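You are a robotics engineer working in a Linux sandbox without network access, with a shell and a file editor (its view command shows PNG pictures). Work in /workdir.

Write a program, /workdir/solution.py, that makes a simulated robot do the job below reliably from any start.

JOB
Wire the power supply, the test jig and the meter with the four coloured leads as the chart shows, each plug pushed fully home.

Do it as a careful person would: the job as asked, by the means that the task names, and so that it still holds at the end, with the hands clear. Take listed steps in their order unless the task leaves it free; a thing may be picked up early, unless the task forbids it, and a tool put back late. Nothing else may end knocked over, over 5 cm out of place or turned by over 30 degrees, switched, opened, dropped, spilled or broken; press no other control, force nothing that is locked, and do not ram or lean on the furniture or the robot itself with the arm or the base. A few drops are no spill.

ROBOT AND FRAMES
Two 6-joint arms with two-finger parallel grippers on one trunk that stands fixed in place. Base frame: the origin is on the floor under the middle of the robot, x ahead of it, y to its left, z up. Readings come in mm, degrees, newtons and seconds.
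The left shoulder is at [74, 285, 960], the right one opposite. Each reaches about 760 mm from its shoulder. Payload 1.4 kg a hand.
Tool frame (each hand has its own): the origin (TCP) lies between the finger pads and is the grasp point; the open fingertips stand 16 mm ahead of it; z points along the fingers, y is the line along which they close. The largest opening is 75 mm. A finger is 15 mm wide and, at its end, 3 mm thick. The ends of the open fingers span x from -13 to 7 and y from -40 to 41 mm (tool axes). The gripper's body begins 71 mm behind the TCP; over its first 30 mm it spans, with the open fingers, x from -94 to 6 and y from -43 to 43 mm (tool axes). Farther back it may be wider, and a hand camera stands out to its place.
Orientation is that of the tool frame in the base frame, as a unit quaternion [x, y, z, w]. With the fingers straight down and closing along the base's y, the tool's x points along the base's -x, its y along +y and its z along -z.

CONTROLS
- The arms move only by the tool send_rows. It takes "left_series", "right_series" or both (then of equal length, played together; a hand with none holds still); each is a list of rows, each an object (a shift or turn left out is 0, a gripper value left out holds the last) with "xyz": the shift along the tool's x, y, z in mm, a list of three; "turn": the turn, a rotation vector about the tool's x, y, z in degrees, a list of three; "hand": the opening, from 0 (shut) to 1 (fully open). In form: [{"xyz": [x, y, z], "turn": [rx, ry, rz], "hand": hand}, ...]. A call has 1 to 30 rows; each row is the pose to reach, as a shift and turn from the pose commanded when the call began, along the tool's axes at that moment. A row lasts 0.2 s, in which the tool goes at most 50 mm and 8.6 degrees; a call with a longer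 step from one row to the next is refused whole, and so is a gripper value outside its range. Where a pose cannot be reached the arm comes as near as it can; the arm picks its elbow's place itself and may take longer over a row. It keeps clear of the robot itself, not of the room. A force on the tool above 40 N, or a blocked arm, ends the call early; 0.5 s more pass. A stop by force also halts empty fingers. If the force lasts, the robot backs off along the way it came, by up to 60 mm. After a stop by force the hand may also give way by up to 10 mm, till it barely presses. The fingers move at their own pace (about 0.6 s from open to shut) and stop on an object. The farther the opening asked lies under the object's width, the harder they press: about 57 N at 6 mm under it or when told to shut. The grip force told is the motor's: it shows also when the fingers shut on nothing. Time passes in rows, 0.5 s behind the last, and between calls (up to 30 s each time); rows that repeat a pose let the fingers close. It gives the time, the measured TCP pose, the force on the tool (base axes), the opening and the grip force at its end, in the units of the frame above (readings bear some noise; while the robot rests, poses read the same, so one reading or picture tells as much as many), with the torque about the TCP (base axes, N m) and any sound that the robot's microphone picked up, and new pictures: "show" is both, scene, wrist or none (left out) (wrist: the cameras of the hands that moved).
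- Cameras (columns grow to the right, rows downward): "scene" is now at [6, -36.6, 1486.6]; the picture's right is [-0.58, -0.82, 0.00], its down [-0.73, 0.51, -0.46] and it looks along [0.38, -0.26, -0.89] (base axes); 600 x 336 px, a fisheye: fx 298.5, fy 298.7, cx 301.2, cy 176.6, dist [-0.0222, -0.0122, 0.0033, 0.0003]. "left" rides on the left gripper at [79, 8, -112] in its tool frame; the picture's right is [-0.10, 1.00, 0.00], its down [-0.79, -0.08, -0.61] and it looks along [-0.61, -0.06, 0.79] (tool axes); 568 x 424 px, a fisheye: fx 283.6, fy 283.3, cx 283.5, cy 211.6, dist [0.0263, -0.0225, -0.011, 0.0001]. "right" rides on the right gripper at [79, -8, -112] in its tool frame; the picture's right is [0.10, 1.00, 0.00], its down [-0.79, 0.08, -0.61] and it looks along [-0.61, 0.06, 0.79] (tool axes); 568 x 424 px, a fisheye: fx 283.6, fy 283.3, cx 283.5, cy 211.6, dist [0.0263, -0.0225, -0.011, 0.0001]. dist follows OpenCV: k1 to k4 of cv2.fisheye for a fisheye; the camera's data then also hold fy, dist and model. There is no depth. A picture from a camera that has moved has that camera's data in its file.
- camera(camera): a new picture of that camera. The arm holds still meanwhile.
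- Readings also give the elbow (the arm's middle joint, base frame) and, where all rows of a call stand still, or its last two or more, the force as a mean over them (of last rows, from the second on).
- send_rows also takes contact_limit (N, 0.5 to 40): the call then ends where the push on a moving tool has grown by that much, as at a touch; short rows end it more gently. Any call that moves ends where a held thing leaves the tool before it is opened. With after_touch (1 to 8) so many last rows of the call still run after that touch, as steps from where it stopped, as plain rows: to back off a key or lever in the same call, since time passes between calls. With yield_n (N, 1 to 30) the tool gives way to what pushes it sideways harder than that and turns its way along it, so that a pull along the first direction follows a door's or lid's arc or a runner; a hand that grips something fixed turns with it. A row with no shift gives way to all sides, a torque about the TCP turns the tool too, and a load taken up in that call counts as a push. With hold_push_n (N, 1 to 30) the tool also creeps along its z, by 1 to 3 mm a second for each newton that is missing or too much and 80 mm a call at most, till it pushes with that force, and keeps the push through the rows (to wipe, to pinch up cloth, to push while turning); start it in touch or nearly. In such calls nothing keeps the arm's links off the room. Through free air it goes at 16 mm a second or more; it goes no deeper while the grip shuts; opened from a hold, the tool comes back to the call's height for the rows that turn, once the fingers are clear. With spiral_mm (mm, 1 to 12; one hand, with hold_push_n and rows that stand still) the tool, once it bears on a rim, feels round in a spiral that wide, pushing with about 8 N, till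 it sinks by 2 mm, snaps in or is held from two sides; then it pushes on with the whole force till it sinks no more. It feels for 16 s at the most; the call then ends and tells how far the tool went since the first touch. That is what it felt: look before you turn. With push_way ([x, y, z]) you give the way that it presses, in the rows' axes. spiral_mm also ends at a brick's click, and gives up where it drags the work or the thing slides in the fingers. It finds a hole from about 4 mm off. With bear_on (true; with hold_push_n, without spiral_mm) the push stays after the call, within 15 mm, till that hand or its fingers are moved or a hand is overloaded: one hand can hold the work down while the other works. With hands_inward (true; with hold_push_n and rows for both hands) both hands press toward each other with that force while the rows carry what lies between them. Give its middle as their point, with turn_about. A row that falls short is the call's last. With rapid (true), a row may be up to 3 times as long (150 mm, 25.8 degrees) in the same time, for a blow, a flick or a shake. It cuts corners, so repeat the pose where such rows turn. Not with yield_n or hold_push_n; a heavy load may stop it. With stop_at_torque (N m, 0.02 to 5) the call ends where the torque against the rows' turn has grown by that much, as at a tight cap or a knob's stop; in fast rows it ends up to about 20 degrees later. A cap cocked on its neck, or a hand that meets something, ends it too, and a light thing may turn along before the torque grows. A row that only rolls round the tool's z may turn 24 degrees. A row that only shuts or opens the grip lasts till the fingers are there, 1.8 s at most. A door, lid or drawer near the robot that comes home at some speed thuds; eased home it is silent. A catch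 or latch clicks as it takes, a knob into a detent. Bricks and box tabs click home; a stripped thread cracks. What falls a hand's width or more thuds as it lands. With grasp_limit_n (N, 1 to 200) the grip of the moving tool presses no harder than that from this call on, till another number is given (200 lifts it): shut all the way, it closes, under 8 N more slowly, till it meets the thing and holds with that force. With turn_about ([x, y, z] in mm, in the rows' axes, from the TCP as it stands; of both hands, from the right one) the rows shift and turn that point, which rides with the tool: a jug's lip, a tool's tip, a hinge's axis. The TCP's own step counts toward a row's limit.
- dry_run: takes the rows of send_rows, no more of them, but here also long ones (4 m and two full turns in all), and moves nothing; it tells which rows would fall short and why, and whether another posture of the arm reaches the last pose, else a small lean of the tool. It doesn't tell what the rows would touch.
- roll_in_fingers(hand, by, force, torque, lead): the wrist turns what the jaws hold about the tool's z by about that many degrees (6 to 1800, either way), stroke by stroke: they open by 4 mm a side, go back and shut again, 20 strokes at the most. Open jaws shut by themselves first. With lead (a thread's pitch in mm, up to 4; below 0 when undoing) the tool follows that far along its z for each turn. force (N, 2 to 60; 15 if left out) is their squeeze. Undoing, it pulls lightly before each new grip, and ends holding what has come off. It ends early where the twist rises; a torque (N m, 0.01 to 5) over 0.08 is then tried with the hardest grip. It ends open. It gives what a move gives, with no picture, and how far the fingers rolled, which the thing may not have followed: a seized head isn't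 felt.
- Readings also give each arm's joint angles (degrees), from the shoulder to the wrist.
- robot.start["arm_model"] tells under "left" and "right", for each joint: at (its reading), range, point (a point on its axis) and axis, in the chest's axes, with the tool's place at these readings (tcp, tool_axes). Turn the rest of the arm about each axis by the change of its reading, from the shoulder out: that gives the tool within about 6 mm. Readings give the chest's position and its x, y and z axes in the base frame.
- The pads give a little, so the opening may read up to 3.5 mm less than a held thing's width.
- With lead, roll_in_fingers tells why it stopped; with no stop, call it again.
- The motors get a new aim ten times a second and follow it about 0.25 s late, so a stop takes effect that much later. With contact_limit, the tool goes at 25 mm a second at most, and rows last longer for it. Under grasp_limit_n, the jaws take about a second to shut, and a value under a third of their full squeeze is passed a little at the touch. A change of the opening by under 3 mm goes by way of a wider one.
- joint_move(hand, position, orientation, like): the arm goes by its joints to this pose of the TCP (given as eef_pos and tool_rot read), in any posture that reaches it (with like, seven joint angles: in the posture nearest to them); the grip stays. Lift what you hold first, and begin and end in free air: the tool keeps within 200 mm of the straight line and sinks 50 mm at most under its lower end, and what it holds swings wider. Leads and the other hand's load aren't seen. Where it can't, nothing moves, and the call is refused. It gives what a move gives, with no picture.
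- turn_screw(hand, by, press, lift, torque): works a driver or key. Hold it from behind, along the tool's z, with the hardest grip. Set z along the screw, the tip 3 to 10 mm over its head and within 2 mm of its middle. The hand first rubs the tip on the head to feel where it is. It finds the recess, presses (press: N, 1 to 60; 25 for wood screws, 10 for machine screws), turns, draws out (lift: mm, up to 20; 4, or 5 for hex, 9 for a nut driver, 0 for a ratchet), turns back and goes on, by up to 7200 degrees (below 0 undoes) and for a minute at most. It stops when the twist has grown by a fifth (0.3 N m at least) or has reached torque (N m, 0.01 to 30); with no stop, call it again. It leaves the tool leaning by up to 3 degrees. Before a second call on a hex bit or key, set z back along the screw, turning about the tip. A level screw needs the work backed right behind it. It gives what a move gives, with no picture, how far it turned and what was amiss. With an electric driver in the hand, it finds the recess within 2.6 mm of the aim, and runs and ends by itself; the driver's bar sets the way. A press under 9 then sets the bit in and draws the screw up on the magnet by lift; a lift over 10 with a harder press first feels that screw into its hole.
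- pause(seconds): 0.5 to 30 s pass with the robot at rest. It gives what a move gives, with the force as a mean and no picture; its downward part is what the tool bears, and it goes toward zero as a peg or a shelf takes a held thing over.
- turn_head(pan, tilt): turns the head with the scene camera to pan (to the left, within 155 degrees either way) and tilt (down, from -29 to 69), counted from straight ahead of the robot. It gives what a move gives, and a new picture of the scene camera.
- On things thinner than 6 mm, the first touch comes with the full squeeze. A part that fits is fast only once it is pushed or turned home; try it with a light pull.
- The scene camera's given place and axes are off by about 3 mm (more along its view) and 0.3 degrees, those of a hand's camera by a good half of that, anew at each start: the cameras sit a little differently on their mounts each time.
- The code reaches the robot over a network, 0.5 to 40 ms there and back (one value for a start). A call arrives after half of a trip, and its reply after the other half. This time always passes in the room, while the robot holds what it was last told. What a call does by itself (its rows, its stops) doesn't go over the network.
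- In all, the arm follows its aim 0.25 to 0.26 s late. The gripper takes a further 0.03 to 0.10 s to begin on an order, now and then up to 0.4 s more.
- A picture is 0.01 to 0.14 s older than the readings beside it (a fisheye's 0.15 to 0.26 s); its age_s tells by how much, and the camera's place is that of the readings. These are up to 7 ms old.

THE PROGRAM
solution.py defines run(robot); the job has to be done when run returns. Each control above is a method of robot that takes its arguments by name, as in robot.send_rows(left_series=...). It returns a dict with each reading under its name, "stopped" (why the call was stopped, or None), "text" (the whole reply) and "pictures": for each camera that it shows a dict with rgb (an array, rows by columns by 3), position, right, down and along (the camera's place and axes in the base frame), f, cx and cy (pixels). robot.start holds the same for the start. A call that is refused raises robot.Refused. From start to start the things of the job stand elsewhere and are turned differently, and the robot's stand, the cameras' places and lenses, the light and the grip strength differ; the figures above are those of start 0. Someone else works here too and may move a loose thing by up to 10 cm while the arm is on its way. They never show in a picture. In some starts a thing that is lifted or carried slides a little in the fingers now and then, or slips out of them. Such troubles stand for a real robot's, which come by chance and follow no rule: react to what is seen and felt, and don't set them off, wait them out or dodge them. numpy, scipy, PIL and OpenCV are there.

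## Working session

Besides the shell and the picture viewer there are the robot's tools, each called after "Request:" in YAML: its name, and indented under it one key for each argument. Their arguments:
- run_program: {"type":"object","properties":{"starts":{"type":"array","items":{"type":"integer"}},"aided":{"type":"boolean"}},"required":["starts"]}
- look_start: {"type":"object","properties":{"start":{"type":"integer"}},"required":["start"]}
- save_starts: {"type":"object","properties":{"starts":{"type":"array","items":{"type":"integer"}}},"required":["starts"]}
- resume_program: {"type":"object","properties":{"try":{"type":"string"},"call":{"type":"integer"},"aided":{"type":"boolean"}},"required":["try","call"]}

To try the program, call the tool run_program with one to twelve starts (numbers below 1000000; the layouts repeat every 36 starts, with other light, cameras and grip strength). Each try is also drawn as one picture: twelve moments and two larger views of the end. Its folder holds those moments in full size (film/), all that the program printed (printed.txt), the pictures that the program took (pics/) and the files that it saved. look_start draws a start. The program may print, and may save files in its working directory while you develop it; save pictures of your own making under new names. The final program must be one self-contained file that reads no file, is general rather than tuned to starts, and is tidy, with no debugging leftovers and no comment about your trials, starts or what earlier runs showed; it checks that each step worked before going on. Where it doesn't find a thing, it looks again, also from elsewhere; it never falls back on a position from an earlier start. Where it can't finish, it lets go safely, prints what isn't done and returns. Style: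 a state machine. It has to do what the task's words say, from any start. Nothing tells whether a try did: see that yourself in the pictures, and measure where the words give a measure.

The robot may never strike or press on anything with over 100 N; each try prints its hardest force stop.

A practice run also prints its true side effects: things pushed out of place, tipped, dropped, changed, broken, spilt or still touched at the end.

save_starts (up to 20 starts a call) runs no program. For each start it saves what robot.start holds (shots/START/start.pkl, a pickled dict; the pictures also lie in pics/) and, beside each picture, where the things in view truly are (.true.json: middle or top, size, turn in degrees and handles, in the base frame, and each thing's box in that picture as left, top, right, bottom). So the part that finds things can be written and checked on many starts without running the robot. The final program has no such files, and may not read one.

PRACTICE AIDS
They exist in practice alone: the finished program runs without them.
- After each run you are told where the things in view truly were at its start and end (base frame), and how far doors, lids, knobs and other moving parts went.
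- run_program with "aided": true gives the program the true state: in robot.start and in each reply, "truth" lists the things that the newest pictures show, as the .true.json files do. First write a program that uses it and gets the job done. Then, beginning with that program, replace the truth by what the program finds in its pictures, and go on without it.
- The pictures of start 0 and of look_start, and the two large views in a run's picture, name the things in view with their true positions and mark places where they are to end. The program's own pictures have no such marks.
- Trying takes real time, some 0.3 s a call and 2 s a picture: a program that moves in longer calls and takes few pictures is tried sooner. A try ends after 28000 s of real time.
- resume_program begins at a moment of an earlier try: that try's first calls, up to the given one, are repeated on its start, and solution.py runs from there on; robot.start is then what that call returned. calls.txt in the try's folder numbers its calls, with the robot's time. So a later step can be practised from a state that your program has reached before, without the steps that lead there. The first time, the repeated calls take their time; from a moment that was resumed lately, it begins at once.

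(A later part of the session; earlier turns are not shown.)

Request:
run_program:
  starts: [20001,21004,22007,23010,24013,25016,26019,27022,28025,29028,30031,31034]
  aided: false

```text
start 20001: the program ran to its end; ended at 719 s after 535 calls; force stops 0; side effects: none; picture: runs/047_start20001/film.png
truly, at the start (base frame, mm): black test lead middle [206.0, 171.0, 730.0]; black plug middle [312.0, 251.0, 746.0], turned -87.0 degrees; black plug middle [319.0, 101.0, 747.0], turned -87.0 degrees; red test lead middle [344.0, 136.0, 743.0]; red plug middle [473.0, 214.0, 746.0], turned -109.0 degrees; red plug middle [424.0, 72.0, 746.0], turned -109.0 degrees; blue test lead middle [341.0, -18.0, 743.0]; blue plug middle [467.0, 30.0, 746.0], turned -103.0 degrees; blue plug middle [433.0, -116.0, 746.0], turned -103.0 degrees; yellow test lead middle [276.0, -246.0, 742.0]; yellow plug middle [408.0, -222.0, 746.0], turned -114.0 degrees; yellow plug middle [348.0, -360.0, 746.0], turned -114.0 degrees
truly, at the end (base frame, mm): black test lead middle [417.0, 187.0, 761.0]; black plug middle [523.0, 275.0, 785.0], turned -90.0 degrees; black plug middle [523.0, 100.0, 785.0], turned -90.0 degrees; red test lead middle [424.0, 123.0, 757.0]; red plug middle [523.0, 220.0, 785.0], turned -90.0 degrees; red plug middle [523.0, 50.0, 785.0], turned -90.0 degrees; blue test lead middle [426.0, -205.0, 759.0]; blue plug middle [523.0, -100.0, 785.0], turned -90.0 degrees; blue plug middle [523.0, -330.0, 785.0], turned -90.0 degrees; yellow test lead middle [429.0, -135.0, 761.0]; yellow plug middle [523.0, -1.0, 785.0], turned -89.0 degrees; yellow plug middle [523.0, -220.0, 785.0], turned -90.0 degrees; carton of cable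 ties middle [545.0, 545.0, 760.0], turned -93.0 degrees; carton of crimps middle [545.0, 460.0, 760.0], turned -91.0 degrees; spool of grey wire middle [545.0, -545.0, 763.0], turned -90.0 degrees; spool of purple wire middle [545.0, -460.0, 763.0], turned -90.0 degrees

start 21004: the program ran to its end; ended at 732 s after 407 calls; force stops 0; side effects: none; picture: runs/047_start21004/film.png
truly, at the start (base frame, mm): black test lead middle [271.0, 226.0, 742.0]; black plug middle [403.0, 249.0, 746.0], turned -114.0 degrees; black plug middle [342.0, 112.0, 746.0], turned -114.0 degrees; red test lead middle [362.0, 83.0, 743.0]; red plug middle [457.0, 177.0, 746.0], turned -79.0 degrees; red plug middle [486.0, 30.0, 746.0], turned -79.0 degrees; blue test lead middle [333.0, -5.0, 744.0]; blue plug middle [440.0, 76.0, 746.0], turned -86.0 degrees; blue plug middle [449.0, -74.0, 746.0], turned -87.0 degrees; yellow test lead middle [319.0, -271.0, 743.0]; yellow plug middle [444.0, -221.0, 746.0], turned -102.0 degrees; yellow plug middle [413.0, -368.0, 746.0], turned -102.0 degrees; carton of crimps middle [545.0, 460.0, 760.0], turned -91.0 degrees; carton of cable ties middle [545.0, 545.0, 760.0], turned -93.0 degrees; carton of ferrules middle [630.0, 460.0, 770.0], turned -87.0 degrees; carton of test clips middle [630.0, 545.0, 770.0], turned -89.0 degrees
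truly, at the end (base frame, mm): black test lead middle [417.0, 190.0, 762.0]; black plug middle [523.0, 275.0, 785.0], turned -90.0 degrees; black plug middle [523.0, 100.0, 785.0], turned -90.0 degrees; red test lead middle [424.0, 109.0, 757.0]; red plug middle [523.0, 219.0, 785.0], turned -89.0 degrees; red plug middle [523.0, 49.0, 785.0], turned -89.0 degrees; blue test lead middle [429.0, -201.0, 759.0]; blue plug middle [523.0, -100.0, 785.0], turned -90.0 degrees; blue plug middle [523.0, -330.0, 785.0], turned -90.0 degrees; yellow test lead middle [426.0, -121.0, 759.0]; yellow plug middle [523.0, 0.0, 785.0], turned -89.0 degrees; yellow plug middle [523.0, -220.0, 785.0], turned -90.0 degrees; carton of cable ties middle [545.0, 545.0, 760.0], turned -93.0 degrees; carton of crimps middle [545.0, 460.0, 760.0], turned -91.0 degrees; spool of grey wire middle [545.0, -545.0, 763.0], turned -90.0 degrees; spool of purple wire middle [545.0, -460.0, 763.0], turned -90.0 degrees
blue plug for C: the way down is blocked

start 22007: the program ran to its end; ended at 669 s after 378 calls; force stops 0; side effects: none; picture: runs/047_start22007/film.png
truly, at the start (base frame, mm): black test lead middle [356.0, 283.0, 743.0]; black plug middle [445.0, 383.0, 746.0], turned -75.0 degrees; black plug middle [483.0, 238.0, 746.0], turned -75.0 degrees; red test lead middle [360.0, 85.0, 744.0]; red plug middle [465.0, 168.0, 746.0], turned -86.0 degrees; red plug middle [476.0, 18.0, 746.0], turned -86.0 degrees; blue test lead middle [334.0, 65.0, 743.0]; blue plug middle [468.0, 67.0, 746.0], turned -123.0 degrees; blue plug middle [386.0, -59.0, 746.0], turned -123.0 degrees; yellow test lead middle [284.0, -136.0, 743.0]; yellow plug middle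 [419.0, -136.0, 746.0], turned -124.0 degrees; yellow plug middle [335.0, -260.0, 746.0], turned -124.0 degrees; carton of crimps middle [545.0, 460.0, 760.0], turned -91.0 degrees; carton of cable ties middle [545.0, 545.0, 760.0], turned -93.0 degrees; carton of ferrules middle [630.0, 460.0, 770.0], turned -87.0 degrees; carton of test clips middle [630.0, 545.0, 770.0], turned -89.0 degrees
truly, at the end (base frame, mm): black test lead middle [417.0, 187.0, 761.0]; black plug middle [523.0, 275.0, 785.0], turned -90.0 degrees; black plug middle [523.0, 100.0, 785.0], turned -90.0 degrees; red test lead middle [418.0, 139.0, 759.0]; red plug middle [523.0, 220.0, 785.0], turned -90.0 degrees; red plug middle [523.0, 50.0, 785.0], turned -90.0 degrees; blue test lead middle [428.0, -196.0, 761.0]; blue plug middle [523.0, -100.0, 785.0], turned -90.0 degrees; blue plug middle [523.0, -330.0, 785.0], turned -90.0 degrees; yellow test lead middle [430.0, -133.0, 760.0]; yellow plug middle [522.0, 0.0, 785.0], turned -89.0 degrees; yellow plug middle [523.0, -220.0, 785.0], turned -90.0 degrees; spool of grey wire middle [545.0, -545.0, 763.0], turned -90.0 degrees; carton of cable ties middle [545.0, 545.0, 760.0], turned -93.0 degrees; spool of purple wire middle [545.0, -460.0, 763.0], turned -90.0 degrees; carton of crimps middle [545.0, 460.0, 760.0], turned -91.0 degrees

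start 23010: the program ran to its end; ended at 696 s after 394 calls; force stops 0; side effects: none; picture: runs/047_start23010/film.png
truly, at the start (base frame, mm): black test lead middle [296.0, 296.0, 743.0]; black plug middle [430.0, 303.0, 746.0], turned -121.0 degrees; black plug middle [353.0, 174.0, 746.0], turned -121.0 degrees; red test lead middle [315.0, -60.0, 744.0]; red plug middle [416.0, 30.0, 746.0], turned -82.0 degrees; red plug middle [435.0, -119.0, 746.0], turned -83.0 degrees; blue test lead middle [242.0, -118.0, 743.0]; blue plug middle [368.0, -74.0, 746.0], turned -106.0 degrees; blue plug middle [330.0, -220.0, 747.0], turned -104.0 degrees; yellow test lead middle [287.0, -263.0, 743.0]; yellow plug middle [417.0, -227.0, 746.0], turned -108.0 degrees; yellow plug middle [370.0, -369.0, 746.0], turned -108.0 degrees
truly, at the end (base frame, mm): black test lead middle [367.0, 137.0, 761.0]; black plug middle [473.0, 225.0, 785.0], turned -90.0 degrees; black plug middle [473.0, 50.0, 785.0], turned -90.0 degrees; red test lead middle [366.0, 87.0, 763.0]; red plug middle [473.0, 170.0, 785.0], turned -90.0 degrees; red plug middle [473.0, 0.0, 785.0], turned -90.0 degrees; blue test lead middle [378.0, -259.0, 758.0]; blue plug middle [473.0, -150.0, 785.0], turned -90.0 degrees; blue plug middle [473.0, -380.0, 785.0], turned -90.0 degrees; yellow test lead middle [379.0, -179.0, 759.0]; yellow plug middle [473.0, -50.0, 785.0], turned -89.0 degrees; yellow plug middle [473.0, -270.0, 785.0], turned -90.0 degrees; carton of cable ties middle [495.0, 495.0, 760.0], turned -93.0 degrees; spool of purple wire middle [495.0, -510.0, 763.0], turned -90.0 degrees; spool of grey wire middle [495.0, -595.0, 763.0], turned -90.0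 degrees; carton of crimps middle [495.0, 410.0, 760.0], turned -91.0 degrees

start 24013: the program ran to its end; ended at 647 s after 353 calls; force stops 0; side effects: none; picture: runs/047_start24013/film.png
truly, at the start (base frame, mm): black test lead middle [351.0, 235.0, 743.0]; black plug middle [482.0, 265.0, 746.0], turned -111.0 degrees; black plug middle [428.0, 125.0, 746.0], turned -111.0 degrees; red test lead middle [284.0, -26.0, 744.0]; red plug middle [384.0, 62.0, 746.0], turned -84.0 degrees; red plug middle [406.0, -85.0, 746.0], turned -82.0 degrees; blue test lead middle [309.0, -54.0, 743.0]; blue plug middle [440.0, -17.0, 746.0], turned -107.0 degrees; blue plug middle [390.0, -159.0, 746.0], turned -108.0 degrees; yellow test lead middle [310.0, -240.0, 743.0]; yellow plug middle [444.0, -234.0, 746.0], turned -121.0 degrees; yellow plug middle [366.0, -362.0, 746.0], turned -121.0 degrees
truly, at the end (base frame, mm): black test lead middle [417.0, 188.0, 761.0]; black plug middle [523.0, 275.0, 785.0], turned -90.0 degrees; black plug middle [523.0, 100.0, 785.0], turned -90.0 degrees; red test lead middle [416.0, 139.0, 763.0]; red plug middle [523.0, 220.0, 785.0], turned -90.0 degrees; red plug middle [523.0, 50.0, 785.0], turned -90.0 degrees; blue test lead middle [426.0, -206.0, 759.0]; blue plug middle [523.0, -100.0, 785.0], turned -90.0 degrees; blue plug middle [523.0, -330.0, 785.0], turned -90.0 degrees; yellow test lead middle [428.0, -135.0, 761.0]; yellow plug middle [523.0, -1.0, 785.0], turned -89.0 degrees; yellow plug middle [523.0, -220.0, 785.0], turned -90.0 degrees; spool of grey wire middle [545.0, -545.0, 763.0], turned -90.0 degrees; spool of purple wire middle [545.0, -460.0, 763.0], turned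 -90.0 degrees; carton of cable ties middle [545.0, 545.0, 760.0], turned -93.0 degrees; carton of crimps middle [545.0, 460.0, 760.0], turned -91.0 degrees

start 25016: the program ran to its end; ended at 668 s after 373 calls; force stops 0; side effects: none; picture: runs/047_start25016/film.png
truly, at the start (base frame, mm): black test lead middle [341.0, 269.0, 743.0]; black plug middle [471.0, 303.0, 746.0], turned -109.0 degrees; black plug middle [422.0, 162.0, 746.0], turned -109.0 degrees; red test lead middle [354.0, 55.0, 743.0]; red plug middle [476.0, 110.0, 746.0], turned -100.0 degrees; red plug middle [450.0, -38.0, 746.0], turned -100.0 degrees; blue test lead middle [314.0, -73.0, 744.0]; blue plug middle [428.0, 0.0, 746.0], turned -91.0 degrees; blue plug middle [424.0, -150.0, 746.0], turned -92.0 degrees; yellow test lead middle [366.0, -318.0, 743.0]; yellow plug middle [475.0, -240.0, 746.0], turned -88.0 degrees; yellow plug middle [479.0, -390.0, 746.0], turned -88.0 degrees; carton of crimps middle [545.0, 410.0, 760.0], turned -91.0 degrees; carton of cable ties middle [545.0, 495.0, 760.0], turned -93.0 degrees; carton of ferrules middle [630.0, 410.0, 770.0], turned -87.0 degrees; carton of test clips middle [630.0, 495.0, 770.0], turned -89.0 degrees
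truly, at the end (base frame, mm): black test lead middle [417.0, 138.0, 761.0]; black plug middle [523.0, 225.0, 785.0], turned -90.0 degrees; black plug middle [523.0, 50.0, 785.0], turned -90.0 degrees; red test lead middle [429.0, 49.0, 757.0]; red plug middle [523.0, 169.0, 785.0], turned -88.0 degrees; red plug middle [523.0, -1.0, 785.0], turned -89.0 degrees; blue test lead middle [424.0, -256.0, 760.0]; blue plug middle [523.0, -150.0, 785.0], turned -90.0 degrees; blue plug middle [523.0, -380.0, 785.0], turned -90.0 degrees; yellow test lead middle [422.0, -163.0, 760.0]; yellow plug middle [523.0, -50.0, 785.0], turned -90.0 degrees; yellow plug middle [523.0, -270.0, 785.0], turned -90.0 degrees; spool of purple wire middle [545.0, -510.0, 763.0], turned -90.0 degrees; carton of cable ties middle [545.0, 495.0, 760.0], turned -93.0 degrees; spool of grey wire middle [545.0, -595.0, 763.0], turned -90.0 degrees; carton of crimps middle [545.0, 410.0, 760.0], turned -91.0 degrees

start 26019: the program ran to its end; ended at 687 s after 381 calls; force stops 0; side effects: none; picture: runs/047_start26019/film.png
truly, at the start (base frame, mm): black test lead middle [296.0, 314.0, 743.0]; black plug middle [421.0, 363.0, 746.0], turned -102.0 degrees; black plug middle [389.0, 217.0, 746.0], turned -102.0 degrees; red test lead middle [269.0, 45.0, 742.0]; red plug middle [400.0, 74.0, 746.0], turned -111.0 degrees; red plug middle [345.0, -65.0, 747.0], turned -111.0 degrees; blue test lead middle [321.0, -122.0, 743.0]; blue plug middle [405.0, -17.0, 746.0], turned -73.0 degrees; blue plug middle [450.0, -160.0, 746.0], turned -73.0 degrees; yellow test lead middle [335.0, -349.0, 743.0]; yellow plug middle [377.0, -221.0, 746.0], turned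 -52.0 degrees; yellow plug middle [469.0, -340.0, 746.0], turned -52.0 degrees
truly, at the end (base frame, mm): black test lead middle [417.0, 187.0, 761.0]; black plug middle [523.0, 275.0, 785.0], turned -90.0 degrees; black plug middle [523.0, 100.0, 785.0], turned -90.0 degrees; red test lead middle [416.0, 139.0, 763.0]; red plug middle [523.0, 220.0, 785.0], turned -90.0 degrees; red plug middle [523.0, 50.0, 785.0], turned -90.0 degrees; blue test lead middle [424.0, -214.0, 759.0]; blue plug middle [523.0, -100.0, 785.0], turned -90.0 degrees; blue plug middle [523.0, -330.0, 785.0], turned -90.0 degrees; yellow test lead middle [422.0, -111.0, 760.0]; yellow plug middle [523.0, 0.0, 785.0], turned -90.0 degrees; yellow plug middle [523.0, -220.0, 785.0], turned -90.0 degrees; carton of cable ties middle [545.0, 545.0, 760.0], turned -93.0 degrees; spool of grey wire middle [545.0, -545.0, 763.0], turned -90.0 degrees; spool of purple wire middle [545.0, -460.0, 763.0], turned -90.0 degrees; carton of crimps middle [545.0, 460.0, 760.0], turned -91.0 degrees

start 27022: the program ran to its end; ended at 781 s after 542 calls; force stops 1, the hardest at 40 N; side effects: none; picture: runs/047_start27022/film.png
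truly, at the start (base frame, mm): black test lead middle [309.0, 336.0, 743.0]; black plug middle [443.0, 339.0, 746.0], turned -122.0 degrees; black plug middle [363.0, 213.0, 746.0], turned -122.0 degrees; red test lead middle [320.0, 12.0, 743.0]; red plug middle [440.0, 67.0, 746.0], turned -98.0 degrees; red plug middle [418.0, -83.0, 746.0], turned -98.0 degrees; blue test lead middle [358.0, -119.0, 744.0]; blue plug middle [461.0, -35.0, 746.0], turned -88.0 degrees; blue plug middle [476.0, -185.0, 746.0], turned -83.0 degrees; yellow test lead middle [297.0, -221.0, 744.0]; yellow plug middle [431.0, -232.0, 747.0], turned -127.0 degrees; yellow plug middle [339.0, -349.0, 746.0], turned -129.0 degrees
truly, at the end (base frame, mm): black test lead middle [417.0, 187.0, 760.0]; black plug middle [523.0, 275.0, 785.0], turned -90.0 degrees; black plug middle [523.0, 100.0, 785.0], turned -90.0 degrees; red test lead middle [423.0, 107.0, 762.0]; red plug middle [523.0, 219.0, 785.0], turned -88.0 degrees; red plug middle [523.0, 49.0, 785.0], turned -89.0 degrees; blue test lead middle [428.0, -199.0, 759.0]; blue plug middle [523.0, -100.0, 785.0], turned -90.0 degrees; blue plug middle [523.0, -330.0, 785.0], turned -90.0 degrees; yellow test lead middle [428.0, -123.0, 758.0]; yellow plug middle [523.0, 0.0, 785.0], turned -90.0 degrees; yellow plug middle [523.0, -220.0, 785.0], turned -90.0 degrees; spool of grey wire middle [545.0, -545.0, 763.0], turned -90.0 degrees; carton of cable ties middle [545.0, 545.0, 760.0], turned -93.0 degrees; spool of purple wire middle [545.0, -460.0, 763.0], turned -90.0 degrees; carton of crimps middle [545.0, 460.0, 760.0], turned -91.0 degrees
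blue plug for C: the way down is blocked

start 28025: the program ran to its end; ended at 772 s after 435 calls; force stops 0; side effects: none; picture: runs/047_start28025/film.png
truly, at the start (base frame, mm): black test lead middle [282.0, 135.0, 743.0]; black plug middle [337.0, 263.0, 746.0], turned -54.0 degrees; black plug middle [409.0, 137.0, 746.0], turned -52.0 degrees; red test lead middle [304.0, 154.0, 743.0]; red plug middle [445.0, 188.0, 746.0], turned -109.0 degrees; red plug middle [368.0, 36.0, 747.0], turned -113.0 degrees; blue test lead middle [342.0, -50.0, 743.0]; blue plug middle [476.0, -44.0, 746.0], turned -122.0 degrees; blue plug middle [397.0, -172.0, 746.0], turned -122.0 degrees; yellow test lead middle [311.0, -268.0, 743.0]; yellow plug middle [444.0, -252.0, 746.0], turned -117.0 degrees; yellow plug middle [376.0, -386.0, 746.0], turned -117.0 degrees
truly, at the end (base frame, mm): black test lead middle [417.0, 187.0, 759.0]; black plug middle [523.0, 275.0, 785.0], turned -90.0 degrees; black plug middle [523.0, 100.0, 785.0], turned -90.0 degrees; red test lead middle [416.0, 135.0, 763.0]; red plug middle [523.0, 220.0, 785.0], turned -90.0 degrees; red plug middle [523.0, 50.0, 785.0], turned -90.0 degrees; blue test lead middle [426.0, -204.0, 759.0]; blue plug middle [523.0, -100.0, 785.0], turned -90.0 degrees; blue plug middle [523.0, -330.0, 785.0], turned -90.0 degrees; yellow test lead middle [428.0, -133.0, 761.0]; yellow plug middle [523.0, -1.0, 785.0], turned -89.0 degrees; yellow plug middle [523.0, -220.0, 785.0], turned -90.0 degrees; spool of grey wire middle [545.0, -545.0, 763.0], turned -90.0 degrees; carton of cable ties middle [545.0, 545.0, 760.0], turned -93.0 degrees; spool of purple wire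 middle [545.0, -460.0, 763.0], turned -90.0 degrees; carton of crimps middle [545.0, 460.0, 760.0], turned -91.0 degrees
red plug for 24 V: not pinched
red plug for 24 V: not pinched

start 29028: the program ran to its end; ended at 758 s after 491 calls; force stops 0; side effects: none; picture: runs/047_start29028/film.png
truly, at the start (base frame, mm): black test lead middle [290.0, 398.0, 743.0]; black plug middle [393.0, 475.0, 746.0], turned -87.0 degrees; black plug middle [410.0, 327.0, 746.0], turned -92.0 degrees; red test lead middle [275.0, 226.0, 743.0]; red plug middle [409.0, 265.0, 746.0], turned -101.0 degrees; red plug middle [356.0, 126.0, 746.0], turned -109.0 degrees; blue test lead middle [302.0, -13.0, 743.0]; blue plug middle [428.0, 35.0, 746.0], turned -103.0 degrees; blue plug middle [394.0, -111.0, 746.0], turned -103.0 degrees; yellow test lead middle [235.0, -317.0, 743.0]; yellow plug middle [300.0, -199.0, 746.0], turned -63.0 degrees; yellow plug middle [368.0, -333.0, 746.0], turned -63.0 degrees; carton of crimps middle [495.0, 510.0, 760.0], turned -91.0 degrees; carton of ferrules middle [580.0, 510.0, 770.0], turned -87.0 degrees
truly, at the end (base frame, mm): black test lead middle [369.0, 231.0, 761.0]; black plug middle [473.0, 325.0, 785.0], turned -90.0 degrees; black plug middle [473.0, 150.0, 785.0], turned -90.0 degrees; red test lead middle [372.0, 207.0, 761.0]; red plug middle [473.0, 270.0, 785.0], turned -90.0 degrees; red plug middle [473.0, 100.0, 785.0], turned -91.0 degrees; blue test lead middle [374.0, -160.0, 759.0]; blue plug middle [473.0, -50.0, 785.0], turned -90.0 degrees; blue plug middle [473.0, -280.0, 785.0], turned -90.0 degrees; yellow test lead middle [372.0, -59.0, 761.0]; yellow plug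 middle [473.0, 50.0, 785.0], turned -90.0 degrees; yellow plug middle [473.0, -170.0, 785.0], turned -90.0 degrees; carton of crimps middle [495.0, 510.0, 760.0], turned -91.0 degrees; spool of grey wire middle [495.0, -495.0, 763.0], turned -90.0 degrees; carton of cable ties middle [495.0, 595.0, 760.0], turned -93.0 degrees; spool of purple wire middle [495.0, -410.0, 763.0], turned -90.0 degrees

start 30031: the program ran to its end; ended at 706 s after 404 calls; force stops 0; side effects: none; picture: runs/047_start30031/film.png
truly, at the start (base frame, mm): black test lead middle [283.0, 316.0, 743.0]; black plug middle [346.0, 435.0, 746.0], turned -62.0 degrees; black plug middle [417.0, 303.0, 746.0], turned -62.0 degrees; red test lead middle [241.0, 111.0, 744.0]; red plug middle [335.0, 211.0, 746.0], turned -78.0 degrees; red plug middle [365.0, 63.0, 746.0], turned -75.0 degrees; blue test lead middle [244.0, 96.0, 743.0]; blue plug middle [377.0, 117.0, 746.0], turned -117.0 degrees; blue plug middle [312.0, -19.0, 746.0], turned -116.0 degrees; yellow test lead middle [301.0, -192.0, 743.0]; yellow plug middle [435.0, -189.0, 746.0], turned -123.0 degrees; yellow plug middle [354.0, -315.0, 746.0], turned -123.0 degrees
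truly, at the end (base frame, mm): black test lead middle [366.0, 238.0, 761.0]; black plug middle [472.0, 325.0, 785.0], turned -90.0 degrees; black plug middle [473.0, 150.0, 785.0], turned -90.0 degrees; red test lead middle [369.0, 183.0, 758.0]; red plug middle [473.0, 270.0, 785.0], turned -90.0 degrees; red plug middle [473.0, 100.0, 785.0], turned -89.0 degrees; blue test lead middle [376.0, -161.0, 764.0]; blue plug middle [473.0, -280.0, 785.0], turned -90.0 degrees; blue plug middle [473.0, -50.0, 785.0], turned -90.0 degrees; yellow test lead middle [377.0, -72.0, 760.0]; yellow plug middle [473.0, 50.0, 785.0], turned -90.0 degrees; yellow plug middle [473.0, -170.0, 785.0], turned -90.0 degrees; spool of grey wire middle [495.0, -495.0, 763.0], turned -90.0 degrees; carton of crimps middle [495.0, 510.0, 760.0], turned -91.0 degrees; carton of cable ties middle [495.0, 595.0, 760.0], turned -93.0 degrees; spool of purple wire middle [495.0, -410.0, 763.0], turned -90.0 degrees

start 31034: the program ran to its end; ended at 775 s after 702 calls; force stops 0; side effects: none; picture: runs/047_start31034/film.png
truly, at the start (base frame, mm): black test lead middle [231.0, 186.0, 738.0]; black plug middle [331.0, 275.0, 746.0], turned -83.0 degrees; black plug middle [352.0, 127.0, 747.0], turned -82.0 degrees; red test lead middle [329.0, 76.0, 743.0]; red plug middle [427.0, 168.0, 746.0], turned -80.0 degrees; red plug middle [452.0, 20.0, 746.0], turned -80.0 degrees; blue test lead middle [305.0, -119.0, 743.0]; blue plug middle [371.0, -10.0, 746.0], turned -61.0 degrees; blue plug middle [444.0, -141.0, 746.0], turned -61.0 degrees; yellow test lead middle [232.0, -268.0, 738.0]; yellow plug middle [345.0, -195.0, 746.0], turned -91.0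 degrees; yellow plug middle [342.0, -345.0, 746.0], turned -91.0 degrees
truly, at the end (base frame, mm): black test lead middle [417.0, 187.0, 761.0]; black plug middle [523.0, 275.0, 785.0], turned -90.0 degrees; black plug middle [523.0, 100.0, 785.0], turned -90.0 degrees; red test lead middle [419.0, 145.0, 759.0]; red plug middle [523.0, 220.0, 785.0], turned -90.0 degrees; red plug middle [523.0, 50.0, 785.0], turned -90.0 degrees; blue test lead middle [423.0, -208.0, 761.0]; blue plug middle [523.0, -100.0, 785.0], turned -90.0 degrees; blue plug middle [523.0, -330.0, 785.0], turned -90.0 degrees; yellow test lead middle [422.0, -109.0, 761.0]; yellow plug middle [523.0, 0.0, 785.0], turned -89.0 degrees; yellow plug middle [523.0, -220.0, 785.0], turned -90.0 degrees; spool of grey wire middle [545.0, -545.0, 763.0], turned -90.0 degrees; spool of purple wire middle [545.0, -460.0, 763.0], turned -90.0 degrees; carton of cable ties middle [545.0, 545.0, 760.0], turned -93.0 degrees; carton of crimps middle [545.0, 460.0, 760.0], turned -91.0 degrees
```

View /workdir/runs/047_start27022/film.png

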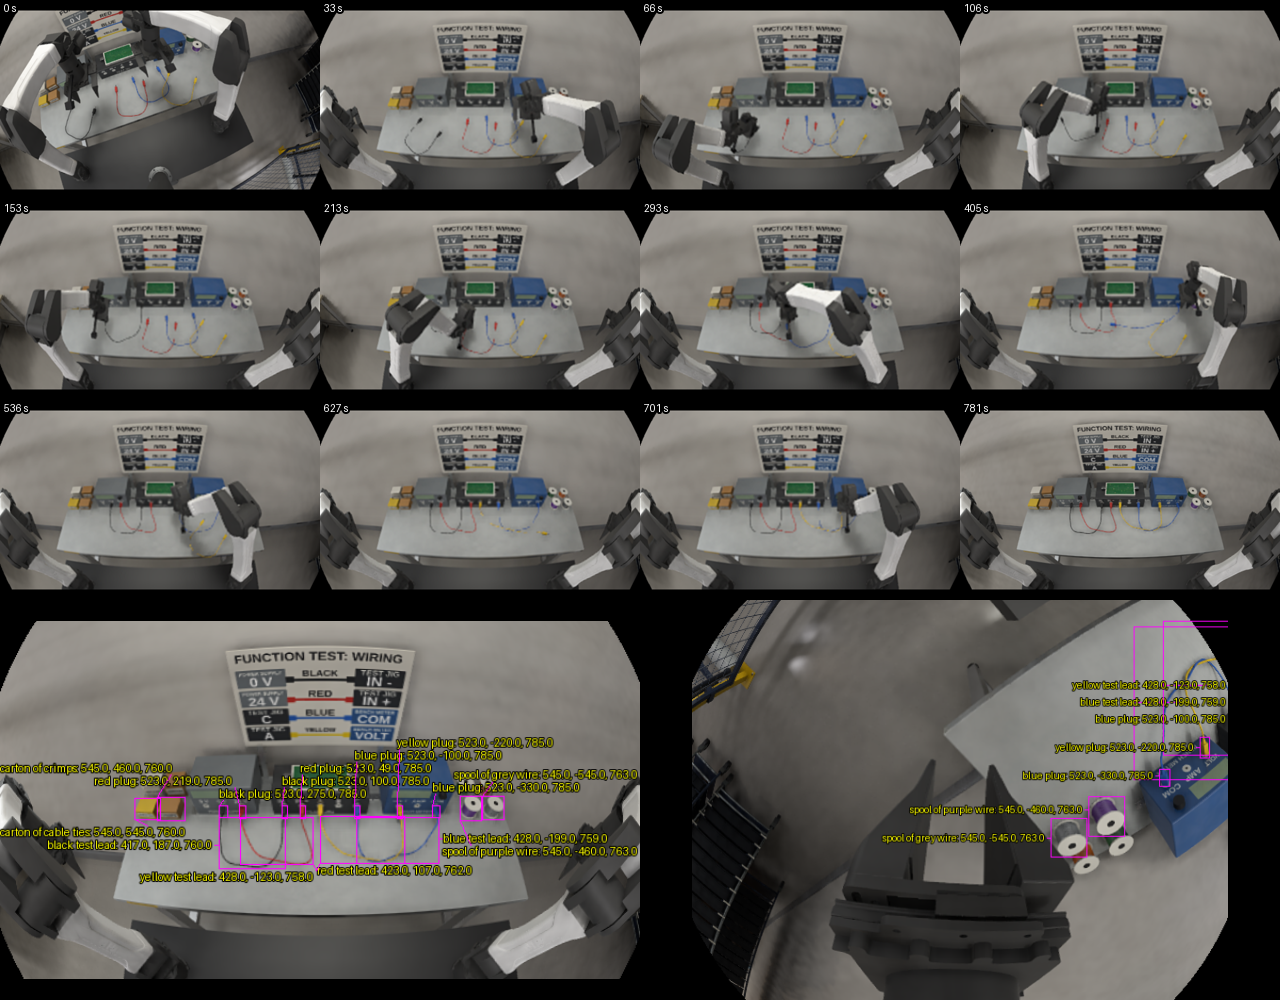

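```bash
cd /workdir && ls runs/047_start27022 runs/047_start27022/film; ls runs/047_start27022/pics | wc -l; grep -n -v "send_rows$\|camera$\|dry_run$" runs/047_start27022/calls.txt | head -40; cat runs/047_start*/printed.txt
```

```text
runs/047_start27022:
calls.txt
film
film.png
pics
printed.txt
solution.py

runs/047_start27022/film:
00_0s.png
01_33s.png
02_66s.png
03_106s.png
04_153s.png
05_213s.png
06_293s.png
07_405s.png
08_536s.png
09_627s.png
10_701s.png
11_781s.png
190
3:3 8.9 s turn_head
20:20 49.1 s turn_head
69:69 131.6 s turn_head
109:109 200.1 s turn_head
143:143 261.9 s turn_head
187:187 341.2 s turn_head
227:227 411.2 s turn_head
273:273 495.3 s joint_move
311:311 564.0 s turn_head
347:347 627.7 s turn_head
512:512 730.7 s joint_move
blue plug for C: the way down is blocked
blue plug for C: the way down is blocked
red plug for 24 V: not pinched
red plug for 24 V: not pinched
```

```bash
cd /workdir && sed -n '240,282p;500,520p' runs/047_start27022/calls.txt | tr '\n' ';'; echo; ls runs/047_start27022/pics | grep png | tr '\n' ' '
```

```text
240 435.8 s dry_run;241 440.7 s send_rows;242 440.7 s camera;243 441.4 s dry_run;244 443.6 s send_rows;245 443.6 s camera;246 444.2 s dry_run;247 444.2 s dry_run;248 449.5 s send_rows;249 449.5 s camera;250 451.9 s send_rows;251 453.8 s send_rows;252 455.9 s send_rows;253 457.9 s send_rows;254 460.0 s send_rows;255 461.9 s send_rows;256 464.1 s send_rows;257 465.4 s send_rows;258 467.7 s send_rows;259 467.7 s dry_run;260 472.7 s send_rows;261 472.7 s camera;262 473.4 s dry_run;263 473.5 s dry_run;264 478.6 s send_rows;265 478.6 s camera;266 481.0 s send_rows;267 482.9 s send_rows;268 485.0 s send_rows;269 487.9 s send_rows;270 490.3 s send_rows;271 492.2 s send_rows;272 494.6 s send_rows;273 495.3 s joint_move;274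 495.3 s dry_run;275 500.0 s send_rows;276 500.0 s camera;277 500.7 s dry_run;278 500.8 s dry_run;279 506.5 s send_rows;280 506.5 s camera;281 508.7 s send_rows;282 510.6 s send_rows;500 708.7 s send_rows;501 710.4 s send_rows;502 712.4 s send_rows;503 713.9 s send_rows;504 716.8 s send_rows;505 716.8 s dry_run;506 720.1 s send_rows;507 720.1 s camera;508 722.1 s send_rows;509 726.0 s send_rows;510 726.0 s dry_run;511 730.0 s send_rows;512 730.7 s joint_move;513 730.7 s camera;514 730.8 s dry_run;515 733.5 s send_rows;516 733.5 s camera;517 733.5 s dry_run;518 736.1 s send_rows;519 736.1 s camera;520 736.1 s dry_run;
000_left.png 000_right.png 000_scene.png 004_scene.png 007_left.png 010_left.png 012_left.png 018_right.png 021_right.png 023_right.png 027_scene.png 031_left.png 036_left.png 042_left.png 045_left.png 048_left.png 052_left.png 056_left.png 059_left.png 063_left.png 067_left.png 084_left.png 088_scene.png 091_left.png 096_left.png 102_left.png 104_left.png 108_left.png 111_left.png 115_left.png 131_left.png 134_scene.png 137_left.png 141_left.png 147_left.png 150_left.png 153_left.png 169_left.png 172_scene.png 175_right.png 179_right.png 190_right.png 192_right.png 195_right.png 198_right.png 202_right.png 217_right.png 220_scene.png 223_right.png 227_right.png 233_right.png 235_right.png 238_right.png 241_right.png 245_right.png 260_right.png 263_scene.png 266_right.png 270_right.png 279_right.png 282_right.png 286_right.png 299_right.png 303_right.png 315_right.png 319_right.png 326_right.png 328_right.png 331_right.png 334_right.png 349_right.png 352_scene.png 355_right.png 359_right.png 366_right.png 368_right.png 372_right.png 386_right.png 390_scene.png 393_right.png 511_right.png 522_right.png 526_right.png 532_right.png 534_right.png 537_right.png 552_right.png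 558_left.png 561_left.png 564_left.png 568_left.png 573_right.png 576_right.png 581_left.png 586_right.png 
```

```bash
cd /workdir && python3 - <<'EOF'
import cv2,glob,numpy as np
def im(p,t):
    a=cv2.imread(p)[::-1,::-1].copy(); cv2.putText(a,t,(5,18),0,0.6,(0,255,255),2); return a
R='runs/047_start27022/pics/'
ims=[im(R+n+'.png',n) for n in('282_right','286_right','299_right','303_right','315_right','558_left')]
cv2.imwrite('v/a.png',np.vstack([np.hstack(ims[:3]),np.hstack(ims[3:])]))
rows=[]
for d in sorted(glob.glob('runs/047_start*')):
    a=cv2.imread(sorted(glob.glob(d+'/film/*.png'))[-1]); h,w=a.shape[:2]
    a=a[int(h*.08):int(h*.78),int(w*.2):int(w*.8)]; a=cv2.resize(a,(560,int(560*a.shape[0]/a.shape[1])),interpolation=cv2.INTER_CUBIC)
    cv2.putText(a,d[-5:],(5,18),0,0.6,(0,255,255),2); rows.append(a)
cv2.imwrite('v/b.png',np.vstack([np.hstack(rows[k:k+3]) for k in range(0,12,3)]))
EOF
```

```text
(no output)
```

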